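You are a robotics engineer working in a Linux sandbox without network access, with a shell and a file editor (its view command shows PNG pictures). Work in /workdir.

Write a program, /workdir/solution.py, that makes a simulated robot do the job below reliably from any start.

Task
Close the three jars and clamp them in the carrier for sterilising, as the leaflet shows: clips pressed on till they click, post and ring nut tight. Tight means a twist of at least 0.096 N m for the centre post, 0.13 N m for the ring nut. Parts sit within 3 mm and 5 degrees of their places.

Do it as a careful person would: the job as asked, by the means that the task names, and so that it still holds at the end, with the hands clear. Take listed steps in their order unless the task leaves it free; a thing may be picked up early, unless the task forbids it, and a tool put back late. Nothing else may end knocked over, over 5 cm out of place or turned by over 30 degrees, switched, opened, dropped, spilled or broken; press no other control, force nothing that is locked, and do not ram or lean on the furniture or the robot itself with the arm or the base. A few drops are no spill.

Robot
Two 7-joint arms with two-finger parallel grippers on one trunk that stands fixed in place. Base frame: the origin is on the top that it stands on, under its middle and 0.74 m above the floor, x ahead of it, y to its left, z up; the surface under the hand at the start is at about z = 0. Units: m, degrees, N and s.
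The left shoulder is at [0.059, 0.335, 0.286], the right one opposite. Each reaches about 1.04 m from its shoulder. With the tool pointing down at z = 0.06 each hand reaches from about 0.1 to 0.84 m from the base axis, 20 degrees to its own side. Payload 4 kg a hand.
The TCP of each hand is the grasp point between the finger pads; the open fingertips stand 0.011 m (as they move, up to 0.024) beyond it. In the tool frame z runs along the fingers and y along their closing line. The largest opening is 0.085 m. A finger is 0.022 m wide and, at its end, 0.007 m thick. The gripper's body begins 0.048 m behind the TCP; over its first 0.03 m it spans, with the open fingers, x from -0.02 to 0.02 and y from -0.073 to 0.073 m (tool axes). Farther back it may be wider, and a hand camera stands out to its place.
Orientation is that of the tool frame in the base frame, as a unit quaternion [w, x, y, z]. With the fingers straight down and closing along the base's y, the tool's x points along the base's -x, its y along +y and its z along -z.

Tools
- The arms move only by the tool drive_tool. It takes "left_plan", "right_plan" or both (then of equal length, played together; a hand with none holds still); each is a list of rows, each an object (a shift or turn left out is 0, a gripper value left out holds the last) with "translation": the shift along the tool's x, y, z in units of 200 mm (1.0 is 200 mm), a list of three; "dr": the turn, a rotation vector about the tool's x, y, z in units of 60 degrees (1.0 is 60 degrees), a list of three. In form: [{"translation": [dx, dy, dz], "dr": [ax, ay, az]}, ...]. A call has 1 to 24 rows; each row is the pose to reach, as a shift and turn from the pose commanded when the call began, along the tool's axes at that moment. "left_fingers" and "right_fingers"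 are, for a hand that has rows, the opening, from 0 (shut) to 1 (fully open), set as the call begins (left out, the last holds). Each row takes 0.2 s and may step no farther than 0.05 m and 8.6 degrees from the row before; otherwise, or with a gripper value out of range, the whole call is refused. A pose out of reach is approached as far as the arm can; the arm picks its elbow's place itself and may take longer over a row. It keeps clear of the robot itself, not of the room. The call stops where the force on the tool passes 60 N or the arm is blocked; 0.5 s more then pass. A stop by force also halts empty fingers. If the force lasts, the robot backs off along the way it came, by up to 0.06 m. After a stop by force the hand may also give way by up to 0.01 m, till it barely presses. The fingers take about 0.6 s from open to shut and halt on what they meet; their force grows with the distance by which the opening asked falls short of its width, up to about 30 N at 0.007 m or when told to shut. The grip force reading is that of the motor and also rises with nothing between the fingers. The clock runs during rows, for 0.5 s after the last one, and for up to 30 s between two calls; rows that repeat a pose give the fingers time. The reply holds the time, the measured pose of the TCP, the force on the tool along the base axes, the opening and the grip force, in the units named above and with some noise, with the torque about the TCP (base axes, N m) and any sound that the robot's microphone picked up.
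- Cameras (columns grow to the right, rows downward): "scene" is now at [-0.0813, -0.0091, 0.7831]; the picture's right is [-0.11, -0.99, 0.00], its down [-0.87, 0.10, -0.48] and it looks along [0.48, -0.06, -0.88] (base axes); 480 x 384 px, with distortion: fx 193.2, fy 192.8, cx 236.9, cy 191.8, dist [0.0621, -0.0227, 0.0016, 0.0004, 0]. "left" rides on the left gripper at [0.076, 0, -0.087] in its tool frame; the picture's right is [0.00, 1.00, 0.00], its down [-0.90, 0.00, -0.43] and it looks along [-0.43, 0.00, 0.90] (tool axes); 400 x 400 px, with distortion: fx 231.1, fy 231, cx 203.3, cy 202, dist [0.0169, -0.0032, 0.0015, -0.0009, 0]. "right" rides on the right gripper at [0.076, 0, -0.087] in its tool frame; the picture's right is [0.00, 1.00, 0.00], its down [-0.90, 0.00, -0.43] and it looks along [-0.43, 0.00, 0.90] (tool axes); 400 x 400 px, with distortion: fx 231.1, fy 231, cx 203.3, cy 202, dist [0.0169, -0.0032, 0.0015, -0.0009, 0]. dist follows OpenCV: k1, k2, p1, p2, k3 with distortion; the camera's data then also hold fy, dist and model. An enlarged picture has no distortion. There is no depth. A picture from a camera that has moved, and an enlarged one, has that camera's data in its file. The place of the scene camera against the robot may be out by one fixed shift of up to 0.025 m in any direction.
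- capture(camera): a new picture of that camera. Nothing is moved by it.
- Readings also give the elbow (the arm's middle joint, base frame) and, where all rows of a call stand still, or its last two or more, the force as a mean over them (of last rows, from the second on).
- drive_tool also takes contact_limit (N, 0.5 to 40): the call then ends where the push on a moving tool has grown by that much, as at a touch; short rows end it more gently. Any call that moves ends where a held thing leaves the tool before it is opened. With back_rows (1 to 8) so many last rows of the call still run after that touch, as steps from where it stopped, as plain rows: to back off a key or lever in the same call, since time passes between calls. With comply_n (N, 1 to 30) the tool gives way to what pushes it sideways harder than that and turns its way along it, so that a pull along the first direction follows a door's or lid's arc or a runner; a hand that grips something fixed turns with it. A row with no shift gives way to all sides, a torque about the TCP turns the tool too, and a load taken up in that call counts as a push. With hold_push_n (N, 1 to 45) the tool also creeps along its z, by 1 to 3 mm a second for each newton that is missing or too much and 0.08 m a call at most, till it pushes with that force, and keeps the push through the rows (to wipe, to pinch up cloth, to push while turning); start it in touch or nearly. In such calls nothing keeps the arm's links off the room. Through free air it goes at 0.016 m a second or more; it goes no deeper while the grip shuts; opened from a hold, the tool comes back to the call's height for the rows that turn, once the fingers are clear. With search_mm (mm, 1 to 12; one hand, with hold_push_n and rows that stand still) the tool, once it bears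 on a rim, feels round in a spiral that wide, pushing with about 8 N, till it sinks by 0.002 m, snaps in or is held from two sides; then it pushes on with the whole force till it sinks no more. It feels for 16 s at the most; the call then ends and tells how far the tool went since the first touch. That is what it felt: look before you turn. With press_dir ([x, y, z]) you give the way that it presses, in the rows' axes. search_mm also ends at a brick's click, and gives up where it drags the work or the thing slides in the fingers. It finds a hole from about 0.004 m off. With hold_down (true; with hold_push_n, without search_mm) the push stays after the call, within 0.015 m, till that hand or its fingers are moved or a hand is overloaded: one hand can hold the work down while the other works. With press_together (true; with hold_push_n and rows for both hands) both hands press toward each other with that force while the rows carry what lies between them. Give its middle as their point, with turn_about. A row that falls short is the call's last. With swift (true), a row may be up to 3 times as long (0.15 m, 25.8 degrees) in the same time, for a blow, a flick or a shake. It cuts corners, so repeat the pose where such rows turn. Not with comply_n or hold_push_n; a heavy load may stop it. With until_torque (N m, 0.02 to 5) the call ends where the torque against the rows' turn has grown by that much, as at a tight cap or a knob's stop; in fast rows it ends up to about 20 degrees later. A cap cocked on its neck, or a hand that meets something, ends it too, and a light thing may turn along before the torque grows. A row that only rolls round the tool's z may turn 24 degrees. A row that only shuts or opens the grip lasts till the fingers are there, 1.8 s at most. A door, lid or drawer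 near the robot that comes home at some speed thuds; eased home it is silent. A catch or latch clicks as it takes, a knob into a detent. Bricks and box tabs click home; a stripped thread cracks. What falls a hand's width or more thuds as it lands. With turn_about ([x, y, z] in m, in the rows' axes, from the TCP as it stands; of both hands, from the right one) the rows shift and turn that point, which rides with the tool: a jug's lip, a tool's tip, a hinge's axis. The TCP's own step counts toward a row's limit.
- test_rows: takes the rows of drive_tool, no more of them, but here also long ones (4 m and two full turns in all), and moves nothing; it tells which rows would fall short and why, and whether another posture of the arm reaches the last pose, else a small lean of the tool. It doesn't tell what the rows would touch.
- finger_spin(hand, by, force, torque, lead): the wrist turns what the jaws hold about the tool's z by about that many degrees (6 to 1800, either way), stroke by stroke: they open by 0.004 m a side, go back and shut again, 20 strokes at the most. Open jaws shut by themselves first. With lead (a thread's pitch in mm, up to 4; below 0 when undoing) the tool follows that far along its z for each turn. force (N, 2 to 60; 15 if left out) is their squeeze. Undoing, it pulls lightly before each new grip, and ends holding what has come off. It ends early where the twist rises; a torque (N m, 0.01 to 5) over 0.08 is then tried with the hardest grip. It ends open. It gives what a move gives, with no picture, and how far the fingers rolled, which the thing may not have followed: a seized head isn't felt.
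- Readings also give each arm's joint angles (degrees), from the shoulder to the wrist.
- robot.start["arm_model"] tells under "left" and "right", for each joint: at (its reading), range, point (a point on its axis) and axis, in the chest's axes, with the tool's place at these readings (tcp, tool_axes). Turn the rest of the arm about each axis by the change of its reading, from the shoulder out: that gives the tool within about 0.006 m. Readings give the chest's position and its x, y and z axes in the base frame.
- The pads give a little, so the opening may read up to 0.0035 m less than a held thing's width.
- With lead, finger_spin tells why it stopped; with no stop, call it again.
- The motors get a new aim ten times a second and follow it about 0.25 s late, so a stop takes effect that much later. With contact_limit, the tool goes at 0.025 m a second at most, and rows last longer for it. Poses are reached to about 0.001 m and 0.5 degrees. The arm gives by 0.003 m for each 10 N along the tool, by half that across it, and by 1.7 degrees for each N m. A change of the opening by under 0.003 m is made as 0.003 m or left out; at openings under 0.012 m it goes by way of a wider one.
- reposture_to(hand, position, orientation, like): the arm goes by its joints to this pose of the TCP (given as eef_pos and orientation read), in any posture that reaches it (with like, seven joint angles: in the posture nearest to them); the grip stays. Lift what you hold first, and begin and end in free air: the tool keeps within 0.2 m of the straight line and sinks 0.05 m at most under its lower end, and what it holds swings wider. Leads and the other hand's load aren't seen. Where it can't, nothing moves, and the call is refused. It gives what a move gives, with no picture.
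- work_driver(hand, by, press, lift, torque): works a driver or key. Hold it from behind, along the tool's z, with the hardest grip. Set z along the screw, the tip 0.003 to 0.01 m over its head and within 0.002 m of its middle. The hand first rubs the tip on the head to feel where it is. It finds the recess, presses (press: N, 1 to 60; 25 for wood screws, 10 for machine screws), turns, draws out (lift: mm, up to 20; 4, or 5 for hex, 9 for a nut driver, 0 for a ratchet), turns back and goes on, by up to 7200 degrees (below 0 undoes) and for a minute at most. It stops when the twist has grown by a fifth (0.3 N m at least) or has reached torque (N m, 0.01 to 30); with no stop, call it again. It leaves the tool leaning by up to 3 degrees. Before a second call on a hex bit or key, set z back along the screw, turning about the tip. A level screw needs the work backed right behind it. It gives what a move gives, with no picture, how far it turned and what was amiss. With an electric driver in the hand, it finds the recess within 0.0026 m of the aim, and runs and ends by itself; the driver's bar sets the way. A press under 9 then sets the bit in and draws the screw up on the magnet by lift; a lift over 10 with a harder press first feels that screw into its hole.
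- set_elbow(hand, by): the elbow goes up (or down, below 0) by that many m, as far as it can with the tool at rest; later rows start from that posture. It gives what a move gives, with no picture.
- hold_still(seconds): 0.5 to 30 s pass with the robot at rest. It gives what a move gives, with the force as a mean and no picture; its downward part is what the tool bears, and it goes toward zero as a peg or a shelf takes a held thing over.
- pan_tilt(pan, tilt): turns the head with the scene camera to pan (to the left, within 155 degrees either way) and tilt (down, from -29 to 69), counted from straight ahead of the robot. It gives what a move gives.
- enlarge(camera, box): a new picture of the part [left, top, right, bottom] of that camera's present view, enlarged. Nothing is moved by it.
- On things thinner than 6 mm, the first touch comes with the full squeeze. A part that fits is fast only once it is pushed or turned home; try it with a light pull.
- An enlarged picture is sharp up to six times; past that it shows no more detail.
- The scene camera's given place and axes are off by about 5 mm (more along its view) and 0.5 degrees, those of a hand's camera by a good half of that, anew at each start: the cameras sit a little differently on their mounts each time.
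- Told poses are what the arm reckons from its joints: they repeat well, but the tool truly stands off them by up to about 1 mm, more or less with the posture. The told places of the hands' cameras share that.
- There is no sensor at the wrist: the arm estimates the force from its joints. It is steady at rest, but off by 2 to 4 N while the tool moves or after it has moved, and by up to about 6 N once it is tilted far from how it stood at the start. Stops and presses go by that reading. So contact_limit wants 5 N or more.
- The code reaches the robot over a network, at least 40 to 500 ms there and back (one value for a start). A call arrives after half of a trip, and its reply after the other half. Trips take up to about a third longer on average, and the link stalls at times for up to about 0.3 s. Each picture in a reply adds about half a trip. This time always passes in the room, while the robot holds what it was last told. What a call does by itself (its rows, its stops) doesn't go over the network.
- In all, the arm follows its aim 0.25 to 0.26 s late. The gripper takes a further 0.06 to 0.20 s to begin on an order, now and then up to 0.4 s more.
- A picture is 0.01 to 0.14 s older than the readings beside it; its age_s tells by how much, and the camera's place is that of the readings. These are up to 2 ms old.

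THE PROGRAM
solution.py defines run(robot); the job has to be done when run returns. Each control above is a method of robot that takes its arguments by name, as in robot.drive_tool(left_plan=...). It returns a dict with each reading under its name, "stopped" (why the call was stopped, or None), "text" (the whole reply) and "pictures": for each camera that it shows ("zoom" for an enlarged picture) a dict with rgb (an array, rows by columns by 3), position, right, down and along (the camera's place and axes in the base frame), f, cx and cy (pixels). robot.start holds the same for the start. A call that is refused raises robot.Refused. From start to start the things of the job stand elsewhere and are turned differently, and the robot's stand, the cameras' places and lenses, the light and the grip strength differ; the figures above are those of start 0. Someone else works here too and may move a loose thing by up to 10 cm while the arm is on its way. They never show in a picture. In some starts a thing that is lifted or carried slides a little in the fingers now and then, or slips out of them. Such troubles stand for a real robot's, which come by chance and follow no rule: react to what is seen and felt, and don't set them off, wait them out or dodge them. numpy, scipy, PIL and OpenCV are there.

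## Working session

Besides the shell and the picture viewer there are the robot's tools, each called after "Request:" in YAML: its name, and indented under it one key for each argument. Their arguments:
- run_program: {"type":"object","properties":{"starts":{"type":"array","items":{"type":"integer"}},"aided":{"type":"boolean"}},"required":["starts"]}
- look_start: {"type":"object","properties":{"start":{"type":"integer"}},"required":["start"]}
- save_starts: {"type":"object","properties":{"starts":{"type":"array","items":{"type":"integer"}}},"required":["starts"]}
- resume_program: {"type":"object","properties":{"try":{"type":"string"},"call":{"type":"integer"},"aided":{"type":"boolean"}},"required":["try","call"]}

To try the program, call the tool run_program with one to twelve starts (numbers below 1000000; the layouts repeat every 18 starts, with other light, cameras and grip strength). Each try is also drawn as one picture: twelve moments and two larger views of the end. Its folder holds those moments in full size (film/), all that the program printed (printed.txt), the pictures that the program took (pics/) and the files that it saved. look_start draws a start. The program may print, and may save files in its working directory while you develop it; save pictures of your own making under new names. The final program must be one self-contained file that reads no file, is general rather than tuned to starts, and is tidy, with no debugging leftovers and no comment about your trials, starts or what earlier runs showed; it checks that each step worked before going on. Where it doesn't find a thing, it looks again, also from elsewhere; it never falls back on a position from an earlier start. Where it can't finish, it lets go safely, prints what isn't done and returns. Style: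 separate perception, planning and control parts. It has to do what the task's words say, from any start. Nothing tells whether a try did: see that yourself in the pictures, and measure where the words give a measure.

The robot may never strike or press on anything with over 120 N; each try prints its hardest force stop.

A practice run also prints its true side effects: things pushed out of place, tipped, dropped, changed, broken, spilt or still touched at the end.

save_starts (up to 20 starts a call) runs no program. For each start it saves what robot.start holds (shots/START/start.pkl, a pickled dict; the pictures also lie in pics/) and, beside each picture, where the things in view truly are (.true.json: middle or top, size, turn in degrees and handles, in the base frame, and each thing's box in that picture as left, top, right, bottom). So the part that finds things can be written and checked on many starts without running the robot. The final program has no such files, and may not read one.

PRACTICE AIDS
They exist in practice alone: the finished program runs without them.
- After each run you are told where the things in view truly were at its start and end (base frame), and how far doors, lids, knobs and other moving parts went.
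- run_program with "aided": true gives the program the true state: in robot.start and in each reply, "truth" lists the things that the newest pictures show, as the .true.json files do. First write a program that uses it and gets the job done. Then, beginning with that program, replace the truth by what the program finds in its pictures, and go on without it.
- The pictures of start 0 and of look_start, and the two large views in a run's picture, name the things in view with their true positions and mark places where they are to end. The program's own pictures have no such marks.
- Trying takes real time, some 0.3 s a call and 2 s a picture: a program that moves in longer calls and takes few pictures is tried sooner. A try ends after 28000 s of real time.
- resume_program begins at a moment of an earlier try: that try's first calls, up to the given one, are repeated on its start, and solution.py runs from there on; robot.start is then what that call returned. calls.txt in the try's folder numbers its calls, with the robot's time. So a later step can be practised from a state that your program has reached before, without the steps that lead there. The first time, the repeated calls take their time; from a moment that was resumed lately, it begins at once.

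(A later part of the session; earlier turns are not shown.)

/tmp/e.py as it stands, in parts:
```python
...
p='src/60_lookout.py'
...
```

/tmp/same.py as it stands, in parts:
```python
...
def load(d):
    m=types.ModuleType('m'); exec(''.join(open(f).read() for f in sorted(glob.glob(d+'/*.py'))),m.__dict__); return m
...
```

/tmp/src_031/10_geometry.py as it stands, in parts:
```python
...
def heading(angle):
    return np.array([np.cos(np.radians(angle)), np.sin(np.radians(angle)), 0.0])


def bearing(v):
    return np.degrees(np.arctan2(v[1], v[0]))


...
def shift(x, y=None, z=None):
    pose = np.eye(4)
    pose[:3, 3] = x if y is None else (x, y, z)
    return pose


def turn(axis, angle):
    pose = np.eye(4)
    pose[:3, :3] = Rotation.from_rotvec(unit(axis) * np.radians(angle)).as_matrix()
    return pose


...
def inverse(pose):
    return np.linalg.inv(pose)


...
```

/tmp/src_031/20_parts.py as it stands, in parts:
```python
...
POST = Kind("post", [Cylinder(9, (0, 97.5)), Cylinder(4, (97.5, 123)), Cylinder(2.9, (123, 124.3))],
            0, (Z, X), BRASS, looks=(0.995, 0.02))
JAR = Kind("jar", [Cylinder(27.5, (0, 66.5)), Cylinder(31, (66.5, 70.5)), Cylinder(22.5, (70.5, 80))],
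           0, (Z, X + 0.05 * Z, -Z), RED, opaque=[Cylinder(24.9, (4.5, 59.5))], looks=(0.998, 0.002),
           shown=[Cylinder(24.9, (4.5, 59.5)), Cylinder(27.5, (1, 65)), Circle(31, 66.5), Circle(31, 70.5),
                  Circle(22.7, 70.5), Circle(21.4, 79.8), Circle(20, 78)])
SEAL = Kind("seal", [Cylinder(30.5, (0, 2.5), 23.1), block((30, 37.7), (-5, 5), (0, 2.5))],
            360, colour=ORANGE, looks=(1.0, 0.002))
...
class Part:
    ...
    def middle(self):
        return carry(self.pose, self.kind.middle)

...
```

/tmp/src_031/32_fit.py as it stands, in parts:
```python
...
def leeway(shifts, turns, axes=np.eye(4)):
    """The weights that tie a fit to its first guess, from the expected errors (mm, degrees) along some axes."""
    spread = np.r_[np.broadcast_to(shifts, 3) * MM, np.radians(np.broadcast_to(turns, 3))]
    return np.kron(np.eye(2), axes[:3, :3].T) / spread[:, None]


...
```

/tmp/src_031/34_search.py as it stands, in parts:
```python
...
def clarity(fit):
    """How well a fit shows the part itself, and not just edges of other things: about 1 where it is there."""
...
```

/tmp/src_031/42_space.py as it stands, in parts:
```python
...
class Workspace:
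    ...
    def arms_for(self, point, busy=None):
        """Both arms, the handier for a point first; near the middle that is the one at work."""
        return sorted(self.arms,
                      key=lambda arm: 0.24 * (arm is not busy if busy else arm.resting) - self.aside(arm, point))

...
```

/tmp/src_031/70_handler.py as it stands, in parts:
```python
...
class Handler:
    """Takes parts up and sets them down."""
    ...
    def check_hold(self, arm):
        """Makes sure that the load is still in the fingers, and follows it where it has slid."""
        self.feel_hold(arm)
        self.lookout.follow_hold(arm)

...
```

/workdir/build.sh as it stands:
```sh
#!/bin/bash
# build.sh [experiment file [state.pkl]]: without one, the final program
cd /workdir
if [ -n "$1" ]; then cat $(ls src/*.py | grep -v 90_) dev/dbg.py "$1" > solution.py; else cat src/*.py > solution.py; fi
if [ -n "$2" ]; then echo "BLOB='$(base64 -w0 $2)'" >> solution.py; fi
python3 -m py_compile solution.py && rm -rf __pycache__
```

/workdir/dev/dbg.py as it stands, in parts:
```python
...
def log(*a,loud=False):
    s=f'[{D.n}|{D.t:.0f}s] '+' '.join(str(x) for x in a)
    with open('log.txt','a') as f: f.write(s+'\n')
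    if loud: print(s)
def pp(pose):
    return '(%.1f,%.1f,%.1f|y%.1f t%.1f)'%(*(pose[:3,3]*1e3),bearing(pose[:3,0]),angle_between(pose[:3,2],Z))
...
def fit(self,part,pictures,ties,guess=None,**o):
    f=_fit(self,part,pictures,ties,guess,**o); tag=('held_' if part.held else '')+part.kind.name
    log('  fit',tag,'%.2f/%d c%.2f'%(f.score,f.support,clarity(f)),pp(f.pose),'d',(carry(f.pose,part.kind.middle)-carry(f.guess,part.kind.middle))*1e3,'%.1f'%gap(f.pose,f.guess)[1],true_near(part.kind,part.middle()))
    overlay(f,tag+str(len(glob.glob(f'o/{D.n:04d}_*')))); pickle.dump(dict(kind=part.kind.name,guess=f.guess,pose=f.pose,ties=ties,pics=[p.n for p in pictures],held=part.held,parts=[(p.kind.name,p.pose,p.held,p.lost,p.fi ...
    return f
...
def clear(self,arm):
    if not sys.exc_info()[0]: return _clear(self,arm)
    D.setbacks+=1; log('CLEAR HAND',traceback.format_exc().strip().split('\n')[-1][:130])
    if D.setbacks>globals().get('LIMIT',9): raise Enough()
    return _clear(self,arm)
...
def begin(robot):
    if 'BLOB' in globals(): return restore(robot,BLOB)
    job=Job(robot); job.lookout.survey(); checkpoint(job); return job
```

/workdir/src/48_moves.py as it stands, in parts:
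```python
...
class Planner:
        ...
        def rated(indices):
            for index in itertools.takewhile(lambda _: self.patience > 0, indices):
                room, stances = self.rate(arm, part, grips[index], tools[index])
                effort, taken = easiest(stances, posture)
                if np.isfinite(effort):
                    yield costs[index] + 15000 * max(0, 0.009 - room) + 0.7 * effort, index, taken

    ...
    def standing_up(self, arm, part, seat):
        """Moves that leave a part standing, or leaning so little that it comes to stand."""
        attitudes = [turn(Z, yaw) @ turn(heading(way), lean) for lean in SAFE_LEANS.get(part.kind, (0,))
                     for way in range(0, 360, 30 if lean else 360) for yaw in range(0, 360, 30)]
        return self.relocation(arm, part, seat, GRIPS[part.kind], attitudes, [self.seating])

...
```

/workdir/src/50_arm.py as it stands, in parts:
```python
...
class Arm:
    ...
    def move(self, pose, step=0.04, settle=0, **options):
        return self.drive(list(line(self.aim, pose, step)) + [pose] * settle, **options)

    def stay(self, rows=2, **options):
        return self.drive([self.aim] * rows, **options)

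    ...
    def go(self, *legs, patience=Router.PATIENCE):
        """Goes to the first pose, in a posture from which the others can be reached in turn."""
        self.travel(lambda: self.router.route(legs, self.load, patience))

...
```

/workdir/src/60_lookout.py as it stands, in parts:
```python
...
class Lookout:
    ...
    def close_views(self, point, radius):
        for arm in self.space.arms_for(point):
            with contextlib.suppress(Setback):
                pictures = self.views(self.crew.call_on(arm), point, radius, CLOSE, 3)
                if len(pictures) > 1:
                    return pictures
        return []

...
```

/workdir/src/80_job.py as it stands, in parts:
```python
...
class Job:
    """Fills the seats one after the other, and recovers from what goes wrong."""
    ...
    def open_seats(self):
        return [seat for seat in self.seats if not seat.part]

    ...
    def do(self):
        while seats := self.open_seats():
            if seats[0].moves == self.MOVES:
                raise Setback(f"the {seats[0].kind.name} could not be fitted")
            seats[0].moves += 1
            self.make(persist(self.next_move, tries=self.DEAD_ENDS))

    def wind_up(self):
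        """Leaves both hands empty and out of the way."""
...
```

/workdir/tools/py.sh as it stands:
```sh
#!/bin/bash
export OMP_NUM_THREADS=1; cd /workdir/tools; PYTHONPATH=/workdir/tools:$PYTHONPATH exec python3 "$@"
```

```bash
cd /workdir; for r in 030_start99 030_start22 030_start61 030_start103 031_start108 030_start104; do python3 -c "
import json;d=json.load(open('runs/$r/pics/000_left.json'));e=json.load(open('runs/$r/pics/000_scene.json'));print('$r',d['position'],e['position'],e['f'])" | cut -c1-300; done; python3 -c "
import pickle
for n in (108,126,144,162,180,0,36): s=pickle.load(open(f'shots/{n}/start.pkl','rb')); print(n,s['left_eef_pos'],s['pictures']['scene']['position'],s['pictures']['scene']['f'])"
```

```text
030_start99 [0.3501, 0.171, 0.3876] [-0.082, -0.0331, 0.7881] 195.6
030_start22 [0.4384, 0.1711, 0.3407] [-0.0865, -0.0132, 0.7793] 212.0
030_start61 [0.4286, 0.2012, 0.3683] [-0.0839, -0.0179, 0.7822] 240.2
030_start103 [0.3645, 0.1295, 0.3687] [-0.0837, -0.0141, 0.7817] 187.7
031_start108 [0.3616, 0.1386, 0.4372] [-1.2973, 3.6739, 1.5788] 401.5
030_start104 [0.3557, 0.1574, 0.4076] [-0.0824, -0.0062, 0.782] 233.4
108 [0.4382, 0.1391, 0.3505] [-1.2973  3.6739  1.5788] 401.5
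126 [0.424, 0.1771, 0.3011] [-0.0864 -0.0181  0.7803] 236.9
144 [0.4327, 0.1549, 0.2519] [-0.0802 -0.0044  0.7838] 209.0
162 [0.4403, 0.1333, 0.2745] [-0.0814 -0.019   0.7845] 232.6
180 [0.4208, 0.1856, 0.3248] [-0.0808 -0.0072  0.7834] 208.2
0 [0.4342, 0.152, 0.3273] [-0.0813 -0.0091  0.7831] 193.2
36 [0.4948, 0.2252, 0.2553] [-0.0839  0.003   0.7806] 230.1
```

```bash
cd /workdir; cat > dev/inj.py <<'EOF'
SIM_LIMIT,LIMIT,REAL_LIMIT=3400,12,95
def inject(robot,job):
    key=round(robot.start['pictures']['scene']['f'],1); rng=np.random.default_rng(int(key*10)); space=job.crew.space
    if key in(195.6,212.0,240.2,187.7,401.5): return
    left=[3]; _line=Handler.line_up
    def line_up(self,move):
        arm=move.arm
        if move.part.kind is SEAL and left[0]:
            left[0]-=1
            if rng.uniform()<0.6: xy=arm.load.origin[:2,3]+np.array([rng.uniform(-0.03,0.03),rng.uniform(-0.04,0.0)])
            else: xy=space.parts[0].pose[:2,3]+heading(bearing(arm.load.origin[:3,3]-space.parts[0].pose[:3,3])+rng.uniform(-40,40))[:2]*rng.uniform(0.1,0.14)
            pose=turn(Z,rng.uniform(-50,50))@shift(-arm.load.origin[:3,3])@arm.load.origin; pose[:3,3]=(*xy,0.125)
            arm.go(pose@inverse(arm.load.hold)); log('INJECT drop',pp(pose),loud=True)
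            arm.stay(1,opening=0.03); arm.stay(1,opening=0); self.check_hold(arm)
        return _line(self,move)
    Handler.line_up=line_up
    _make=Job.make; knock=[int(key*10)%3==0]
    def make(self,move):
        _make(self,move)
        if move.seat and move.seat.part and self.open_seats() and self.open_seats()[0].kind is not move.seat.kind and move.seat.kind is not POST:
            L=self.lookout; out=[]
            for jar in [p for p in space.parts if p.fitted and p.kind is JAR]:
                pics=L.close_views(jar.middle(),JAR.radius+0.015); f=L.fit(jar,pics,leeway(2,2)); out.append('%.2f/%.2f'%(f.score,clarity(f)))
            log('REVIEW after',move.seat.kind.name,out,loud=True)
            if move.seat.kind is JAR and knock[0]:
                knock[0]=False; jar=self.seats[1].part; was=jar.pose; jar.fitted=False; arm=space.arms_for(jar.middle())[0]; P=self.planner; P.patience=P.PATIENCE; P.rated.clear()
                m=next(P.standing_up(arm,jar,self.seats[1]),None)
                if m:
                    m.goals=list(m.goals); _make(self,m); log('INJECT jar moved',pp(jar.pose),loud=True)
                jar.pose,jar.fitted,jar.lost=was,True,False
    Job.make=make
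def run(robot):
    t0=time.time()
    try:
        job=begin(robot); inject(robot,job)
        job.do()
        job.wind_up()
    except Exception: log(traceback.format_exc()[-500:],loud=True)
    log('END real %.0f min cpu %.0f min rss %.0f MB'%((time.time()-t0)/60,time.process_time()/60,resource.getrusage(resource.RUSAGE_SELF).ru_maxrss/1024),loud=True)
EOF
./build.sh dev/inj.py && cp -r src /tmp/src_032 && cd tools && timeout 300 ./py.sh mock.py 0 2>&1 | tail -5; rm -rf log.txt moves.pkl p o
```

```text
                    ~~~~~~~~~~~~~~~~~~~~~~~~~~~~~~~~~~~~~~~~~~~~~^^^^^^
KeyError: 'scene'

[1|0s] END real 0 min cpu 0 min rss 96 MB
MOCK done: cpu 0.0 sim 0 calls 1
```

Request:
run_program:
  starts: [108,22,99,61,103,127,128,129,130,131,132,133]
  aided: true

```text
start 108: the program ran to its end; ended at 1935 s after 1113 calls; force stops 0; side effects: none; picture: runs/033_start108/film.png
truly, at the start (base frame, m): little coulis jar middle [0.247, 0.106, 0.05], turned 169.0 degrees; rubber seal middle [0.269, 0.235, 0.019], turned -90.0 degrees; glass lid middle [0.235, -0.237, 0.018], turned -93.0 degrees; little coulis jar middle [0.371, 0.096, 0.05], turned -8.0 degrees; rubber seal middle [0.365, 0.235, 0.019], turned -90.0 degrees; glass lid middle [0.365, -0.24, 0.018], turned -90.0 degrees; little coulis jar middle [0.47, 0.152, 0.05], turned -179.0 degrees; rubber seal middle [0.461, 0.235, 0.019], turned -90.0 degrees; glass lid middle [0.461, -0.24, 0.018], turned -90.0 degrees; three-armed holder middle [0.278, -0.13, 0.018], turned 90.0 degrees; spring clip middle [0.274, -0.329, 0.017], turned -70.0 degrees; spring clip middle [0.228, -0.355, 0.017], turned 121.0 degrees; spring clip middle [0.453, -0.319, 0.017], turned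 83.0 degrees; centre post middle [0.255, 0.015, 0.072], turned -90.0 degrees; jar carrier leaflet middle [0.629, -0.204, 0.133], turned -90.0 degrees; carrier base middle [0.405, -0.055, 0.025], turned -90.0 degrees
truly, at the end (base frame, m): little coulis jar middle [0.434, -0.103, 0.059], turned 177.0 degrees; rubber seal middle [0.436, -0.106, 0.091], turned 30.0 degrees; glass lid middle [0.433, -0.103, 0.1], turned -159.0 degrees; little coulis jar middle [0.349, -0.054, 0.059], turned -31.0 degrees; rubber seal middle [0.345, -0.054, 0.091], turned -91.0 degrees; glass lid middle [0.349, -0.054, 0.1], turned -60.0 degrees; little coulis jar middle [0.434, -0.006, 0.059], turned 152.0 degrees; rubber seal middle [0.436, -0.002, 0.091], turned 150.0 degrees; glass lid middle [0.433, -0.006, 0.1], turned -33.0 degrees; three-armed holder middle [0.416, -0.06, 0.131], turned 61.0 degrees; spring clip middle [0.434, -0.103, 0.102], turned 90.0 degrees; spring clip middle [0.434, -0.006, 0.102], turned -90.0 degrees; spring clip middle [0.349, -0.054, 0.102], turned 90.0 degrees; centre post middle [0.406, -0.054, 0.087], turned -129.0 degrees; ring nut middle [0.406, -0.054, 0.166], turned -94.0 degrees; little blue t-shirt middle [0.486, 0.433, 0.035], its own corners (two of the hem, then the upper outer ends) [[0.411, 0.434, 0.002], [0.477, 0.44, 0.001], [0.539, 0.341, 0.001], [0.428, 0.515, 0.001]], the middle of its top edge [0.576, 0.41, 0.002], 21% lying open
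[244|410s] survey board (364.5,-55.1,0.0|y0.1 t0.0) missing [] cpu 78.5
[270|585s] tighten 1455 2! 0! 1! True
[696|1201s] SLID clip [0.3 0.1 5.2] [-0.   0.4 -0.5]
[875|1479s] SLID nut [-5.7  0.  -9.9] [  0.1 -10.7  -0.6]
[880|1486s] SLID nut [-1.7 -0.2 14.5] [-0.4 11.6  0.3]
Setback: the holder does not show where it should be.
[954|1582s] check_carrier ['nut'] cpu 8.0
[1105|1926s] tighten 2173 45! 2! 2! True
[1113|1935s] END real 59 min cpu 4 min rss 368 MB

start 22: the program ran to its end; ended at 2560 s after 1163 calls; force stops 0; side effects: none; picture: runs/033_start22/film.png
truly, at the start (base frame, m): little coulis jar middle [0.169, 0.14, 0.05], turned 122.0 degrees; rubber seal middle [0.219, 0.235, 0.019], turned -90.0 degrees; glass lid middle [0.23, -0.262, 0.018], turned 78.0 degrees; little coulis jar middle [0.343, 0.112, 0.05], turned 148.0 degrees; rubber seal middle [0.315, 0.235, 0.019], turned -90.0 degrees; glass lid middle [0.315, -0.24, 0.018], turned -90.0 degrees; little coulis jar middle [0.445, 0.116, 0.05], turned -44.0 degrees; rubber seal middle [0.411, 0.235, 0.019], turned -90.0 degrees; glass lid middle [0.411, -0.24, 0.018], turned -90.0 degrees; three-armed holder middle [0.228, -0.13, 0.018], turned 90.0 degrees; spring clip middle [0.244, -0.412, 0.016], turned 31.0 degrees; spring clip middle [0.315, -0.345, 0.03], turned -90.0 degrees; spring clip middle [0.449, -0.358, 0.017], turned -88.0 degrees; centre post middle [0.205, 0.015, 0.072], turned -90.0 degrees; ring nut middle [0.155, -0.036, 0.015], turned -90.0 degrees; little blue t-shirt middle [0.436, 0.433, 0.035], its own corners (two of the hem, then the upper outer ends) [[0.361, 0.434, 0.002], [0.427, 0.44, 0.001], [0.489, 0.341, 0.001], [0.378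, 0.515, 0.001]], the middle of its top edge [0.526, 0.41, 0.002], 21% lying open
truly, at the end (base frame, m): little coulis jar middle [0.383, -0.105, 0.059], turned 129.0 degrees; rubber seal middle [0.385, -0.108, 0.091], turned 29.0 degrees; glass lid middle [0.383, -0.104, 0.1], turned 18.0 degrees; little coulis jar middle [0.3, -0.055, 0.059], turned 109.0 degrees; rubber seal middle [0.296, -0.055, 0.091], turned -89.0 degrees; glass lid middle [0.299, -0.055, 0.1], turned -89.0 degrees; little coulis jar middle [0.384, -0.006, 0.059], turned -62.0 degrees; rubber seal middle [0.386, -0.003, 0.091], turned 150.0 degrees; glass lid middle [0.383, -0.007, 0.1], turned 12.0 degrees; three-armed holder middle [0.361, -0.044, 0.131], turned 150.0 degrees; spring clip middle [0.383, -0.105, 0.102], turned -90.0 degrees; spring clip middle [0.384, -0.006, 0.102], turned -90.0 degrees; spring clip middle [0.3, -0.055, 0.102], turned 90.0 degrees; centre post middle [0.355, -0.055, 0.087], turned -162.0 degrees; ring nut middle [0.355, -0.055, 0.166], turned -35.0 degrees; little blue t-shirt middle [0.436, 0.433, 0.035], its own corners (two of the hem, then the upper outer ends) [[0.361, 0.434, 0.002], [0.427, 0.44, 0.001], [0.489, 0.341, 0.001], [0.378, 0.515, 0.001]], the middle of its top edge [0.526, 0.41, 0.002], 21% lying open
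[372|813s] survey board (313.9,-55.3,-0.0|y-0.0 t0.0) missing [] cpu 112.6
[401|994s] tighten 1412 682! 2! 1! True
[1157|2549s] tighten 2175 43! 1! 2! True
[1163|2560s] END real 76 min cpu 4 min rss 375 MB

start 99: the program ran to its end; ended at 1563 s after 950 calls; force stops 0; side effects: none; picture: runs/033_start99/film.png
truly, at the start (base frame, m): little coulis jar middle [0.221, 0.101, 0.05], turned -81.0 degrees; rubber seal middle [0.269, 0.235, 0.019], turned -90.0 degrees; glass lid middle [0.253, -0.253, 0.018], turned -123.0 degrees; little coulis jar middle [0.361, 0.15, 0.05], turned 84.0 degrees; rubber seal middle [0.365, 0.235, 0.019], turned -90.0 degrees; glass lid middle [0.365, -0.24, 0.018], turned -90.0 degrees; little coulis jar middle [0.495, 0.093, 0.05], turned -5.0 degrees; rubber seal middle [0.461, 0.235, 0.019], turned -90.0 degrees; glass lid middle [0.452, -0.212, 0.018], turned 6.0 degrees; three-armed holder middle [0.278, -0.13, 0.018], turned 90.0 degrees; spring clip middle [0.3, -0.397, 0.017], turned -34.0 degrees; spring clip middle [0.225, -0.386, 0.017], turned 147.0 degrees; spring clip middle [0.383, -0.33, 0.017], turned 171.0 degrees; centre post middle [0.255, 0.015, 0.072], turned -90.0 degrees; ring nut middle [0.223, -0.031, 0.014], turned 102.0 degrees; jar carrier leaflet middle [0.639, -0.215, 0.133], turned -89.0 degrees
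truly, at the end (base frame, m): little coulis jar middle [0.434, -0.102, 0.059], turned 23.0 degrees; rubber seal middle [0.436, -0.105, 0.091], turned 30.0 degrees; glass lid middle [0.433, -0.101, 0.1], turned 161.0 degrees; little coulis jar middle [0.35, -0.054, 0.059], turned 71.0 degrees; rubber seal middle [0.347, -0.054, 0.091], turned -90.0 degrees; glass lid middle [0.35, -0.053, 0.1], turned -68.0 degrees; little coulis jar middle [0.434, -0.005, 0.059], turned -14.0 degrees; rubber seal middle [0.435, -0.002, 0.091], turned 150.0 degrees; glass lid middle [0.433, -0.005, 0.1], turned 43.0 degrees; three-armed holder middle [0.412, -0.064, 0.131], turned 31.0 degrees; spring clip middle [0.434, -0.102, 0.102], turned 91.0 degrees; spring clip middle [0.35, -0.054, 0.102], turned 90.0 degrees; spring clip middle [0.434, -0.005, 0.102], turned 90.0 degrees; centre post middle [0.405, -0.054, 0.087], turned -127.0 degrees; ring nut middle [0.405, -0.054, 0.166], turned -19.0 degrees; little blue t-shirt middle [0.486, 0.433, 0.035], its own corners (two of the hem, then the upper outer ends) [[0.411, 0.435, 0.002], [0.477, 0.44, 0.001], [0.539, 0.342, 0.001], [0.428, 0.515, 0.001]], the middle of its top edge [0.575, 0.41, 0.002], 21% lying open
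[226|347s] survey board (365.1,-54.7,0.0|y0.0 t0.0) missing [] cpu 71.8
[255|525s] tighten 1455 2! 1! 1! True
[944|1556s] tighten 2172 10! 1! 2! True
[950|1562s] END real 51 min cpu 3 min rss 374 MB

start 61: the program ran to its end; ended at 2784 s after 1428 calls; force stops 0; side effects: none; picture: runs/033_start61/film.png
truly, at the start (base frame, m): little coulis jar middle [0.221, 0.144, 0.05], turned 83.0 degrees; rubber seal middle [0.219, 0.235, 0.019], turned -90.0 degrees; glass lid middle [0.163, -0.253, 0.017], turned 122.0 degrees; little coulis jar middle [0.315, 0.13, 0.05], turned -90.0 degrees; rubber seal middle [0.315, 0.235, 0.019], turned -90.0 degrees; glass lid middle [0.315, -0.24, 0.018], turned -90.0 degrees; little coulis jar middle [0.449, 0.111, 0.05], turned -157.0 degrees; rubber seal middle [0.411, 0.235, 0.019], turned -90.0 degrees; glass lid middle [0.411, -0.24, 0.018], turned -90.0 degrees; three-armed holder middle [0.228, -0.13, 0.018], turned 90.0 degrees; spring clip middle [0.254, -0.41, 0.017], turned -32.0 degrees; spring clip middle [0.315, -0.345, 0.03], turned -90.0 degrees; spring clip middle [0.378, -0.341, 0.017], turned -169.0 degrees; centre post middle [0.205, 0.015, 0.072], turned -90.0 degrees; ring nut middle [0.167, 0.057, 0.014], turned 69.0 degrees; jar carrier leaflet middle [0.58, -0.22, 0.133], turned -90.0 degrees
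truly, at the end (base frame, m): little coulis jar middle [0.385, -0.103, 0.059], turned 111.0 degrees; rubber seal middle [0.387, -0.106, 0.091], turned 31.0 degrees; glass lid middle [0.384, -0.102, 0.1], turned 50.0 degrees; little coulis jar middle [0.3, -0.055, 0.059], turned -121.0 degrees; rubber seal middle [0.297, -0.055, 0.091], turned -89.0 degrees; glass lid middle [0.3, -0.055, 0.1], turned -87.0 degrees; little coulis jar middle [0.384, -0.006, 0.059], turned 179.0 degrees; rubber seal middle [0.386, -0.002, 0.091], turned 151.0 degrees; glass lid middle [0.385, -0.006, 0.1], turned 6.0 degrees; three-armed holder middle [0.363, -0.065, 0.131], turned 30.0 degrees; spring clip middle [0.385, -0.103, 0.102], turned 91.0 degrees; spring clip middle [0.384, -0.006, 0.102], turned -89.0 degrees; spring clip middle [0.3, -0.055, 0.102], turned -89.0 degrees; centre post middle [0.356, -0.055, 0.087], turned -123.0 degrees; ring nut middle [0.356, -0.055, 0.166], turned 116.0 degrees; little blue t-shirt middle [0.436, 0.433, 0.035], its own corners (two of the hem, then the upper outer ends) [[0.361, 0.435, 0.002], [0.427, 0.44, 0.001], [0.489, 0.342, 0.001], [0.378, 0.515, 0.001]], the middle of its top edge [0.525, 0.41, 0.002], 21% lying open
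[367|656s] survey board (314.7,-55.2,0.0|y-0.1 t0.0) missing [] cpu 112.9
[393|834s] tighten 1417 687! 1! 2! True
[630|1197s] SLID lid [0.1 0.  2.1] [-0.2  0.1  0. ]
[767|1402s] !! drive_tool stopped in row 5 (right hand): the held thing left the tool; the commanded pose is now the measured 
Setback: the right arm was stopped: stopped in row 5 (right hand): the held thing left the tool; the commanded pose is now the measured one.
[885|1616s] !! drive_tool stopped in row 3 (right hand): the held thing left the tool; the commanded pose is now the measured 
Setback: the right arm was stopped: stopped in row 3 (right hand): the held thing left the tool; the commanded pose is now the measured one.
Setback: the clip is not where it was.
[1346|2555s] SLID nut [-0.2 -0.   4.4] [ 0.  -3.2 -0. ]
[1421|2772s] tighten 2171 9! 2! 2! True
[1428|2784s] END real 75 min cpu 6 min rss 374 MB

start 103: the program ran to its end; ended at 1812 s after 1088 calls; force stops 0; side effects: none; picture: runs/033_start103/film.png
truly, at the start (base frame, m): little coulis jar middle [0.226, 0.087, 0.05], turned -144.0 degrees; rubber seal middle [0.269, 0.235, 0.019], turned -90.0 degrees; glass lid middle [0.269, -0.24, 0.018], turned -90.0 degrees; little coulis jar middle [0.336, 0.126, 0.05], turned -114.0 degrees; rubber seal middle [0.365, 0.235, 0.019], turned -90.0 degrees; glass lid middle [0.365, -0.24, 0.018], turned -90.0 degrees; little coulis jar middle [0.428, 0.116, 0.05], turned -13.0 degrees; rubber seal middle [0.461, 0.235, 0.019], turned -90.0 degrees; glass lid middle [0.461, -0.24, 0.018], turned -90.0 degrees; three-armed holder middle [0.278, -0.13, 0.018], turned 90.0 degrees; spring clip middle [0.285, -0.398, 0.017], turned 82.0 degrees; spring clip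 middle [0.331, -0.301, 0.017], turned -5.0 degrees; spring clip middle [0.426, -0.391, 0.017], turned 157.0 degrees; centre post middle [0.255, 0.015, 0.072], turned -90.0 degrees; ring nut middle [0.25, -0.045, 0.037], turned -90.0 degrees; jar carrier leaflet middle [0.63, -0.22, 0.133], turned -90.0 degrees
truly, at the end (base frame, m): little coulis jar middle [0.432, -0.104, 0.059], turned -49.0 degrees; rubber seal middle [0.434, -0.107, 0.091], turned 29.0 degrees; glass lid middle [0.432, -0.103, 0.1], turned -41.0 degrees; little coulis jar middle [0.349, -0.054, 0.059], turned -112.0 degrees; rubber seal middle [0.346, -0.054, 0.091], turned -91.0 degrees; glass lid middle [0.35, -0.055, 0.1], turned -85.0 degrees; little coulis jar middle [0.433, -0.006, 0.059], turned -6.0 degrees; rubber seal middle [0.435, -0.003, 0.091], turned 149.0 degrees; glass lid middle [0.433, -0.006, 0.1], turned -22.0 degrees; three-armed holder middle [0.41, -0.043, 0.131], turned 149.0 degrees; spring clip middle [0.432, -0.104, 0.102], turned -90.0 degrees; spring clip middle [0.349, -0.054, 0.102], turned 90.0 degrees; spring clip middle [0.433, -0.006, 0.102], turned 89.0 degrees; centre post middle [0.404, -0.054, 0.087], turned -125.0 degrees; ring nut middle [0.404, -0.054, 0.166], turned -111.0 degrees; little blue t-shirt middle [0.486, 0.433, 0.035], its own corners (two of the hem, then the upper outer ends) [[0.411, 0.435, 0.002], [0.477, 0.44, 0.001], [0.539, 0.342, 0.001], [0.428, 0.515, 0.001]], the middle of its top edge [0.575, 0.41, 0.002], 21% lying open
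[224|356s] survey board (364.5,-55.4,0.0|y-0.1 t0.0) missing [] cpu 80.9
[249|517s] tighten 1415 685! 2! 2! True
[371|666s] SLID seal [-0.  -0.4  2.7] [-0.4 -3.3  0.2]
[501|855s] SLID lid [0.5 0.  0.9] [ 0.1 -0.  -0. ]
Setback: the fingers did not close on the clip.
[718|1176s] !! drive_tool stopped in row 4 (right hand): the held thing left the tool; the commanded pose is now the measured 
Setback: the right arm was stopped: stopped in row 4 (right hand): the held thing left the tool; the commanded pose is now the measured one.
[865|1408s] SLID clip [ 1.1 -0.   2.7] [-0.3 -0.1  1.5]
[1082|1805s] tighten 2170 36! 26! 5! 1! True
[1088|1812s] END real 57 min cpu 4 min rss 374 MB

start 127: the program ran to its end; ended at 1739 s after 866 calls; force stops 0; side effects: none; picture: runs/033_start127/film.png
truly, at the start (base frame, m): little coulis jar middle [0.225, 0.08, 0.05], turned -62.0 degrees; rubber seal middle [0.269, 0.235, 0.019], turned -90.0 degrees; glass lid middle [0.209, -0.256, 0.016], turned 116.0 degrees; little coulis jar middle [0.365, 0.13, 0.05], turned -90.0 degrees; rubber seal middle [0.365, 0.235, 0.019], turned -90.0 degrees; glass lid middle [0.365, -0.24, 0.018], turned -90.0 degrees; little coulis jar middle [0.488, 0.107, 0.05], turned -172.0 degrees; rubber seal middle [0.461, 0.235, 0.019], turned -90.0 degrees; glass lid middle [0.456, -0.207, 0.018], turned -25.0 degrees; three-armed holder middle [0.278, -0.13, 0.018], turned 90.0 degrees; spring clip middle [0.263, -0.396, 0.017], turned 4.0 degrees; spring clip middle [0.335, -0.307, 0.017], turned 14.0 degrees; spring clip middle [0.429, -0.389, 0.017], turned 165.0 degrees; centre post middle [0.255, 0.015, 0.072], turned -90.0 degrees; ring nut middle [0.27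, -0.023, 0.02], turned 151.0 degrees; jar carrier leaflet middle [0.628, -0.203, 0.133], turned -90.0 degrees
truly, at the end (base frame, m): little coulis jar middle [0.433, -0.104, 0.059], turned 33.0 degrees; rubber seal middle [0.338, 0.033, 0.017], turned -97.0 degrees; glass lid middle [0.208, -0.256, 0.016], turned 116.0 degrees; little coulis jar middle [0.349, -0.055, 0.059], turned -97.0 degrees; rubber seal middle [0.336, 0.216, 0.016], turned -68.0 degrees; glass lid middle [0.365, -0.24, 0.018], turned -90.0 degrees; little coulis jar middle [0.413, 0.134, 0.05], turned -171.0 degrees; rubber seal middle [0.408, 0.066, 0.016], turned -102.0 degrees; glass lid middle [0.456, -0.207, 0.018], turned -25.0 degrees; three-armed holder middle [0.278, -0.13, 0.018], turned 90.0 degrees; spring clip middle [0.263, -0.396, 0.017], turned 4.0 degrees; spring clip middle [0.335, -0.307, 0.017], turned 14.0 degrees; spring clip middle [0.429, -0.389, 0.017], turned 165.0 degrees; centre post middle [0.405, -0.055, 0.087], turned -43.0 degrees; ring nut middle [0.27, -0.023, 0.02], turned 151.0 degrees; carrier base middle [0.405, -0.055, 0.025], turned -90.0 degrees
[243|464s] survey board (364.5,-54.8,0.0|y0.1 t0.0) missing [] cpu 73.7
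[269|644s] tighten 1412 682! 1! 1! True
[379|818s] REVIEW after jar ['0.56/1.12', '0.57/1.22', '0.64/1.30']
[397|848s] INJECT jar moved (413.6,135.0,9.9|y-0.1 t0.1)
[410|869s] INJECT drop (413.7,62.3,125.0|y178.9 t0.0)
Setback: the seal has slipped out.
[436|914s] INJECT drop (348.7,221.1,125.0|y-158.1 t0.0)
Setback: the seal has slipped out.
[462|963s] INJECT drop (348.6,30.8,125.0|y172.3 t0.0)
Setback: the seal has slipped out.
Setback: the hand met something on its way to the seal.
Setback: the hand met something on its way to the seal.
Setback: the hand met something on its way to the seal.
Setback: the hand met something on its way to the seal.
Setback: the hand met something on its way to the seal.
Setback: the hand met something on its way to the seal.
Setback: the hand met something on its way to the seal.
Setback: the hand met something on its way to the seal.
Setback: the hand met something on its way to the seal.
[866|1738s] Traceback (most recent call last):
  File "solution.py", line 2893, in run
    job.do()
    ~~~~~~^^
  File "solution.py", line 2690, in do
    raise Setback(f"the {seats[0].kind.name} could not be fitted")
<run_path>.Setback: the seal could not be fitted

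[866|1738s] END real 41 min cpu 4 min rss 371 MB

start 128: the program ran to its end; ended at 2585 s after 1401 calls; force stops 0; side effects: none; picture: runs/033_start128/film.png
truly, at the start (base frame, m): little coulis jar middle [0.223, 0.147, 0.05], turned -143.0 degrees; rubber seal middle [0.269, 0.235, 0.019], turned -90.0 degrees; glass lid middle [0.358, -0.412, 0.017], turned -132.0 degrees; little coulis jar middle [0.368, 0.11, 0.05], turned 151.0 degrees; rubber seal middle [0.365, 0.235, 0.019], turned -90.0 degrees; glass lid middle [0.365, -0.24, 0.018], turned -90.0 degrees; little coulis jar middle [0.495, 0.134, 0.05], turned 134.0 degrees; rubber seal middle [0.461, 0.235, 0.019], turned -90.0 degrees; glass lid middle [0.482, -0.207, 0.018], turned -77.0 degrees; three-armed holder middle [0.215, -0.111, 0.018], turned -155.0 degrees; spring clip middle [0.214, -0.398, 0.017], turned -108.0 degrees; spring clip middle [0.308, -0.296, 0.017], turned -171.0 degrees; spring clip middle [0.482, -0.406, 0.017], turned 84.0 degrees; centre post middle [0.255, 0.015, 0.072], turned -90.0 degrees; ring nut middle [0.257, 0.055, 0.02], turned 38.0 degrees; jar carrier leaflet middle [0.632, -0.228, 0.133], turned -89.0 degrees
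truly, at the end (base frame, m): little coulis jar middle [0.434, -0.105, 0.059], turned -109.0 degrees; rubber seal middle [0.436, -0.003, 0.091], turned 150.0 degrees; glass lid middle [0.433, -0.104, 0.1], turned 145.0 degrees; little coulis jar middle [0.35, -0.056, 0.059], turned 146.0 degrees; rubber seal middle [0.436, -0.108, 0.091], turned 29.0 degrees; glass lid middle [0.351, -0.056, 0.1], turned -84.0 degrees; little coulis jar middle [0.434, -0.006, 0.059], turned 107.0 degrees; rubber seal middle [0.347, -0.056, 0.091], turned -90.0 degrees; glass lid middle [0.433, -0.006, 0.1], turned -32.0 degrees; three-armed holder middle [0.412, -0.045, 0.131], turned 150.0 degrees; spring clip middle [0.434, -0.105, 0.102], turned 89.0 degrees; spring clip middle [0.434, -0.006, 0.102], turned 90.0 degrees; spring clip middle [0.35, -0.056, 0.102], turned 90.0 degrees; centre post middle [0.405, -0.055, 0.087], turned -47.0 degrees; ring nut middle [0.405, -0.055, 0.166], turned 43.0 degrees; little blue t-shirt middle [0.486, 0.433, 0.035], its own corners (two of the hem, then the upper outer ends) [[0.411, 0.435, 0.002], [0.477, 0.44, 0.001], [0.539, 0.342, 0.001], [0.428, 0.515, 0.001]], the middle of its top edge [0.575, 0.41, 0.002], 21% lying open
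[239|436s] survey board (363.9,-55.1,0.0|y-0.1 t0.0) missing [] cpu 84.5
[265|611s] tighten 1412 682! 1! 0! True
[344|712s] SLID jar [-1.5  0.   4.3] [-0.  -0.4  0. ]
[393|795s] REVIEW after jar ['0.56/1.15', '0.54/1.12', '0.51/1.06']
[407|818s] INJECT drop (452.5,197.2,125.0|y145.1 t0.0)
Setback: the seal has slipped out.
[432|855s] INJECT drop (356.3,196.8,125.0|y-137.0 t0.0)
Setback: the seal has slipped out.
[457|892s] INJECT drop (427.9,68.0,125.0|y126.9 t8.5)
Setback: the seal has slipped out.
Setback: the seal catches on the jar's neck.
[667|1224s] REVIEW after seal ['0.55/1.14', '0.54/1.20', '0.53/0.93']
[789|1404s] REVIEW after lid ['0.61/0.94', '0.63/1.20', '0.59/0.69']
[801|1437s] !! drive_tool stopped in row 4 (right hand): the held thing left the tool; the commanded pose is now the measured 
Setback: the clip has slipped out.
[890|1604s] SLID clip [-4.6 -0.1  9.5] [3.3 0.5 0.4]
[1085|1972s] SLID clip [-3.8  0.   3.4] [ 6.7 -0.   0.3]
[1167|2104s] REVIEW after clip ['0.60/0.46', '0.63/0.56', '0.58/0.34']
[1187|2135s] SLID holder [ 0.5  0.2 -0.5] [-0.1 -0.1  0.1]
[1238|2206s] REVIEW after holder ['0.57/0.49', '0.64/0.46', '0.61/0.39']
[1394|2575s] tighten 2187 50! 1! 1! True
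[1401|2584s] END real 77 min cpu 6 min rss 374 MB

start 129: the program ran to its end; ended at 2409 s after 1156 calls; force stops 0; side effects: none; picture: runs/033_start129/film.png
truly, at the start (base frame, m): little coulis jar middle [0.233, 0.059, 0.05], turned -121.0 degrees; rubber seal middle [0.269, 0.185, 0.019], turned -90.0 degrees; glass lid middle [0.281, -0.289, 0.018], turned -176.0 degrees; little coulis jar middle [0.389, 0.046, 0.05], turned 85.0 degrees; rubber seal middle [0.365, 0.185, 0.019], turned -90.0 degrees; glass lid middle [0.365, -0.29, 0.018], turned -90.0 degrees; little coulis jar middle [0.507, 0.057, 0.05], turned 84.0 degrees; rubber seal middle [0.461, 0.185, 0.019], turned -90.0 degrees; glass lid middle [0.467, -0.274, 0.018], turned -131.0 degrees; three-armed holder middle [0.278, -0.18, 0.018], turned 90.0 degrees; spring clip middle [0.3, -0.459, 0.018], turned -37.0 degrees; spring clip middle [0.255, -0.384, 0.017], turned -87.0 degrees; spring clip middle [0.422, -0.423, 0.017], turned -36.0 degrees; centre post middle [0.255, -0.035, 0.072], turned -90.0 degrees; ring nut middle [0.201, -0.071, 0.015], turned -90.0 degrees; jar carrier leaflet middle [0.638, -0.266, 0.133], turned -89.0 degrees
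truly, at the end (base frame, m): little coulis jar middle [0.433, -0.154, 0.059], turned -25.0 degrees; rubber seal middle [0.309, -0.032, 0.016], turned -90.0 degrees; glass lid middle [0.281, -0.289, 0.018], turned -176.0 degrees; little coulis jar middle [0.347, -0.105, 0.059], turned 48.0 degrees; rubber seal middle [0.375, 0.167, 0.017], turned -76.0 degrees; glass lid middle [0.365, -0.29, 0.018], turned -90.0 degrees; little coulis jar middle [0.433, -0.056, 0.059], turned 55.0 degrees; rubber seal middle [0.436, 0.048, 0.011], turned 121.0 degrees; glass lid middle [0.467, -0.274, 0.018], turned -131.0 degrees; three-armed holder middle [0.278, -0.18, 0.018], turned 90.0 degrees; spring clip middle [0.3, -0.46, 0.017], turned -35.0 degrees; spring clip middle [0.255, -0.384, 0.017], turned -87.0 degrees; spring clip middle [0.422, -0.423, 0.017], turned -36.0 degrees; centre post middle [0.405, -0.105, 0.087], turned -113.0 degrees; ring nut middle [0.201, -0.071, 0.015], turned -90.0 degrees; jar carrier work board middle [0.365, -0.105, 0.012], turned -90.0 degrees
[484|974s] survey board (364.5,-104.3,0.0|y-0.1 t0.0) missing ['clip'] cpu 220.4
[509|1155s] tighten 1440 710! 0! 0! True
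[618|1316s] REVIEW after jar ['0.68/1.44', '0.60/1.32', '0.64/1.34']
[631|1339s] INJECT drop (452.0,-4.9,125.0|y175.6 t0.0)
Setback: the seal has slipped out.
[959|2038s] INJECT drop (325.4,-31.2,125.0|y177.1 t0.0)
Setback: the seal has slipped out.
[986|2082s] INJECT drop (381.9,171.4,125.0|y-166.1 t0.0)
Setback: the seal has slipped out.
Setback: the fingers did not close on the seal.
Setback: the fingers did not close on the seal.
Setback: the fingers did not close on the seal.
Setback: the fingers did not close on the seal.
Setback: the fingers did not close on the seal.
Setback: the fingers did not close on the seal.
Setback: the fingers did not close on the seal.
Setback: the fingers did not close on the seal.
Setback: the fingers did not close on the seal.
[1156|2409s] Traceback (most recent call last):
  File "solution.py", line 2893, in run
    job.do()
    ~~~~~~^^
  File "solution.py", line 2690, in do
    raise Setback(f"the {seats[0].kind.name} could not be fitted")
<run_path>.Setback: the seal could not be fitted

[1156|2409s] END real 56 min cpu 8 min rss 371 MB

start 130: the program ran to its end; ended at 1651 s after 923 calls; force stops 0; side effects: none; picture: runs/033_start130/film.png
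truly, at the start (base frame, m): little coulis jar middle [0.169, 0.14, 0.05], turned 122.0 degrees; rubber seal middle [0.219, 0.235, 0.019], turned -90.0 degrees; glass lid middle [0.23, -0.262, 0.018], turned 78.0 degrees; little coulis jar middle [0.343, 0.112, 0.05], turned 148.0 degrees; rubber seal middle [0.315, 0.235, 0.019], turned -90.0 degrees; glass lid middle [0.315, -0.24, 0.018], turned -90.0 degrees; little coulis jar middle [0.445, 0.116, 0.05], turned -44.0 degrees; rubber seal middle [0.411, 0.235, 0.019], turned -90.0 degrees; glass lid middle [0.411, -0.24, 0.018], turned -90.0 degrees; three-armed holder middle [0.228, -0.13, 0.018], turned 90.0 degrees; spring clip middle [0.244, -0.412, 0.016], turned 31.0 degrees; spring clip middle [0.315, -0.345, 0.03], turned -90.0 degrees; spring clip middle [0.449, -0.358, 0.017], turned -88.0 degrees; centre post middle [0.205, 0.015, 0.072], turned -90.0 degrees; ring nut middle [0.155, -0.036, 0.015], turned -90.0 degrees; jar carrier leaflet middle [0.591, -0.214, 0.133], turned -90.0 degrees
truly, at the end (base frame, m): little coulis jar middle [0.384, -0.104, 0.059], turned -178.0 degrees; rubber seal middle [0.334, 0.177, 0.016], turned 141.0 degrees; glass lid middle [0.23, -0.262, 0.018], turned 78.0 degrees; little coulis jar middle [0.299, -0.056, 0.059], turned 142.0 degrees; rubber seal middle [0.33, 0.195, 0.016], turned -96.0 degrees; glass lid middle [0.315, -0.24, 0.018], turned -90.0 degrees; little coulis jar middle [0.384, -0.006, 0.059], turned -49.0 degrees; rubber seal middle [0.403, 0.061, 0.016], turned -38.0 degrees; glass lid middle [0.411, -0.24, 0.018], turned -90.0 degrees; three-armed holder middle [0.228, -0.13, 0.018], turned 90.0 degrees; spring clip middle [0.244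, -0.412, 0.016], turned 30.0 degrees; spring clip middle [0.315, -0.345, 0.03], turned -90.0 degrees; spring clip middle [0.449, -0.358, 0.017], turned -88.0 degrees; centre post middle [0.355, -0.055, 0.087], turned -44.0 degrees; ring nut middle [0.155, -0.036, 0.015], turned -90.0 degrees; carrier base middle [0.355, -0.055, 0.025], turned -90.0 degrees
[306|519s] survey board (314.9,-54.7,-0.0|y0.1 t0.0) missing [] cpu 93.3
[331|683s] tighten 1415 685! 0! 1! True
[446|831s] REVIEW after jar ['0.61/1.31', '0.57/1.23', '0.60/1.21']
[463|857s] INJECT drop (410.0,59.3,125.0|y-146.3 t0.0)
Setback: the seal has slipped out.
[491|912s] INJECT drop (338.6,196.4,125.0|y178.0 t0.0)
Setback: the seal has slipped out.
[520|951s] INJECT drop (248.3,217.9,125.0|y139.1 t0.0)
Setback: the seal has slipped out.
[546|993s] !! reposture_to stopped (left hand): the held thing left the tool; the commanded pose is now the measured one
Setback: the left arm was stopped: stopped (left hand): the held thing left the tool; the commanded pose is now the measured one.
Setback: the fingers did not close on the seal.
Setback: the fingers did not close on the seal.
Setback: the fingers did not close on the seal.
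Setback: the fingers did not close on the seal.
Setback: the fingers did not close on the seal.
Setback: the fingers did not close on the seal.
Setback: the fingers did not close on the seal.
Setback: the fingers did not close on the seal.
[923|1651s] Traceback (most recent call last):
  File "solution.py", line 2893, in run
    job.do()
    ~~~~~~^^
  File "solution.py", line 2690, in do
    raise Setback(f"the {seats[0].kind.name} could not be fitted")
<run_path>.Setback: the seal could not be fitted

[923|1651s] END real 40 min cpu 4 min rss 374 MB

start 131: the program ran to its end; ended at 2004 s after 1165 calls; force stops 0; side effects: none; picture: runs/033_start131/film.png
truly, at the start (base frame, m): little coulis jar middle [0.222, 0.093, 0.05], turned -90.0 degrees; rubber seal middle [0.219, 0.235, 0.019], turned -90.0 degrees; glass lid middle [0.219, -0.24, 0.018], turned -90.0 degrees; little coulis jar middle [0.315, 0.13, 0.05], turned -90.0 degrees; rubber seal middle [0.315, 0.235, 0.019], turned -90.0 degrees; glass lid middle [0.315, -0.24, 0.018], turned -90.0 degrees; little coulis jar middle [0.419, 0.111, 0.05], turned 75.0 degrees; rubber seal middle [0.411, 0.235, 0.019], turned -90.0 degrees; glass lid middle [0.411, -0.24, 0.018], turned -90.0 degrees; three-armed holder middle [0.228, -0.13, 0.018], turned 90.0 degrees; spring clip middle [0.24, -0.415, 0.014], turned -15.0 degrees; spring clip middle [0.274, -0.314, 0.017], turned 126.0 degrees; spring clip middle [0.348, -0.378, 0.017], turned -40.0 degrees; centre post middle [0.205, 0.015, 0.072], turned -90.0 degrees; ring nut middle [0.2, -0.045, 0.037], turned -90.0 degrees; jar carrier leaflet middle [0.586, -0.215, 0.133], turned -91.0 degrees
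truly, at the end (base frame, m): little coulis jar middle [0.384, -0.104, 0.059], turned -31.0 degrees; rubber seal middle [0.233, 0.2, 0.016], turned -131.0 degrees; glass lid middle [0.219, -0.24, 0.018], turned -90.0 degrees; little coulis jar middle [0.299, -0.056, 0.059], turned -85.0 degrees; rubber seal middle [0.377, 0.064, 0.038], turned 176.0 degrees; glass lid middle [0.315, -0.24, 0.018], turned -90.0 degrees; little coulis jar middle [0.384, -0.006, 0.059], turned 63.0 degrees; rubber seal middle [0.386, -0.003, 0.091], turned 151.0 degrees; glass lid middle [0.411, -0.24, 0.018], turned -90.0 degrees; three-armed holder middle [0.228, -0.13, 0.018], turned 90.0 degrees; spring clip middle [0.24, -0.416, 0.014], turned -15.0 degrees; spring clip middle [0.274, -0.314, 0.017], turned 126.0 degrees; spring clip middle [0.348, -0.378, 0.017], turned -40.0 degrees; centre post middle [0.355, -0.055, 0.087], turned -94.0 degrees; ring nut middle [0.2, -0.045, 0.037], turned -90.0 degrees; jar carrier work board middle [0.315, -0.055, 0.012], turned -90.0 degrees
[347|574s] survey board (314.4,-54.7,0.0|y-0.1 t0.0) missing [] cpu 134.5
[378|767s] tighten 1431 688! 13! 2! 2! True
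Setback: the jar is not where it was.
[543|984s] REVIEW after jar ['0.56/1.24', '0.59/1.20', '0.54/1.12']
[556|1005s] INJECT drop (438.4,221.1,125.0|y-130.0 t0.0)
Setback: the seal has slipped out.
[582|1040s] INJECT drop (394.0,46.1,125.0|y153.7 t0.0)
Setback: the seal has slipped out.
[944|1672s] INJECT drop (235.1,195.1,125.0|y141.5 t0.0)
Setback: the seal has slipped out.
Setback: the fingers did not close on the seal.
Setback: the fingers did not close on the seal.
Setback: the fingers did not close on the seal.
Setback: the fingers did not close on the seal.
Setback: the fingers did not close on the seal.
Setback: the fingers did not close on the seal.
Setback: the fingers did not close on the seal.
Setback: the fingers did not close on the seal.
Setback: the fingers did not close on the seal.
[1165|2004s] ^^^^^^^^^^^^^^^^^^^^^^
  File "solution.py", line 2876, in make
    _make(self,move)
    ~~~~~^^^^^^^^^^^
  File "solution.py", line 2828, in make
    _make(self,move); seat=move.seat
    ~~~~~^^^^^^^^^^^
  File "solution.py", line 2685, in make
    self.handler.clear_hand(move.arm)
    ~~~~~~~~~~~~~~~~~~~~~~~^^^^^^^^^^
  File "solution.py", line 2823, in clear
    if D.setbacks>globals().get('LIMIT',9): raise Enough()
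                                            ^^^^^^^^^^^^^^
<run_path>.Enough

[1165|2004s] END real 49 min cpu 6 min rss 375 MB

start 132: the program ran to its end; ended at 1999 s after 1128 calls; force stops 0; side effects: none; picture: runs/033_start132/film.png
truly, at the start (base frame, m): little coulis jar middle [0.143, 0.091, 0.029], turned -97.0 degrees; rubber seal middle [0.269, 0.235, 0.019], turned -90.0 degrees; glass lid middle [0.257, -0.253, 0.018], turned -68.0 degrees; little coulis jar middle [0.365, 0.13, 0.05], turned -90.0 degrees; rubber seal middle [0.365, 0.235, 0.019], turned -90.0 degrees; glass lid middle [0.372, -0.258, 0.018], turned -79.0 degrees; little coulis jar middle [0.586, 0.12, 0.029], turned -94.0 degrees; rubber seal middle [0.461, 0.235, 0.019], turned -90.0 degrees; glass lid middle [0.466, -0.265, 0.018], turned -4.0 degrees; three-armed holder middle [0.278, -0.13, 0.018], turned 90.0 degrees; spring clip middle [0.221, -0.363, 0.017], turned -126.0 degrees; spring clip middle [0.338, -0.348, 0.017], turned 93.0 degrees; spring clip middle [0.382, -0.408, 0.017], turned -90.0 degrees; centre post middle [0.255, 0.015, 0.072], turned -90.0 degrees; ring nut middle [0.25, -0.045, 0.037], turned -90.0 degrees; jar carrier leaflet middle [0.632, -0.215, 0.133], turned -89.0 degrees
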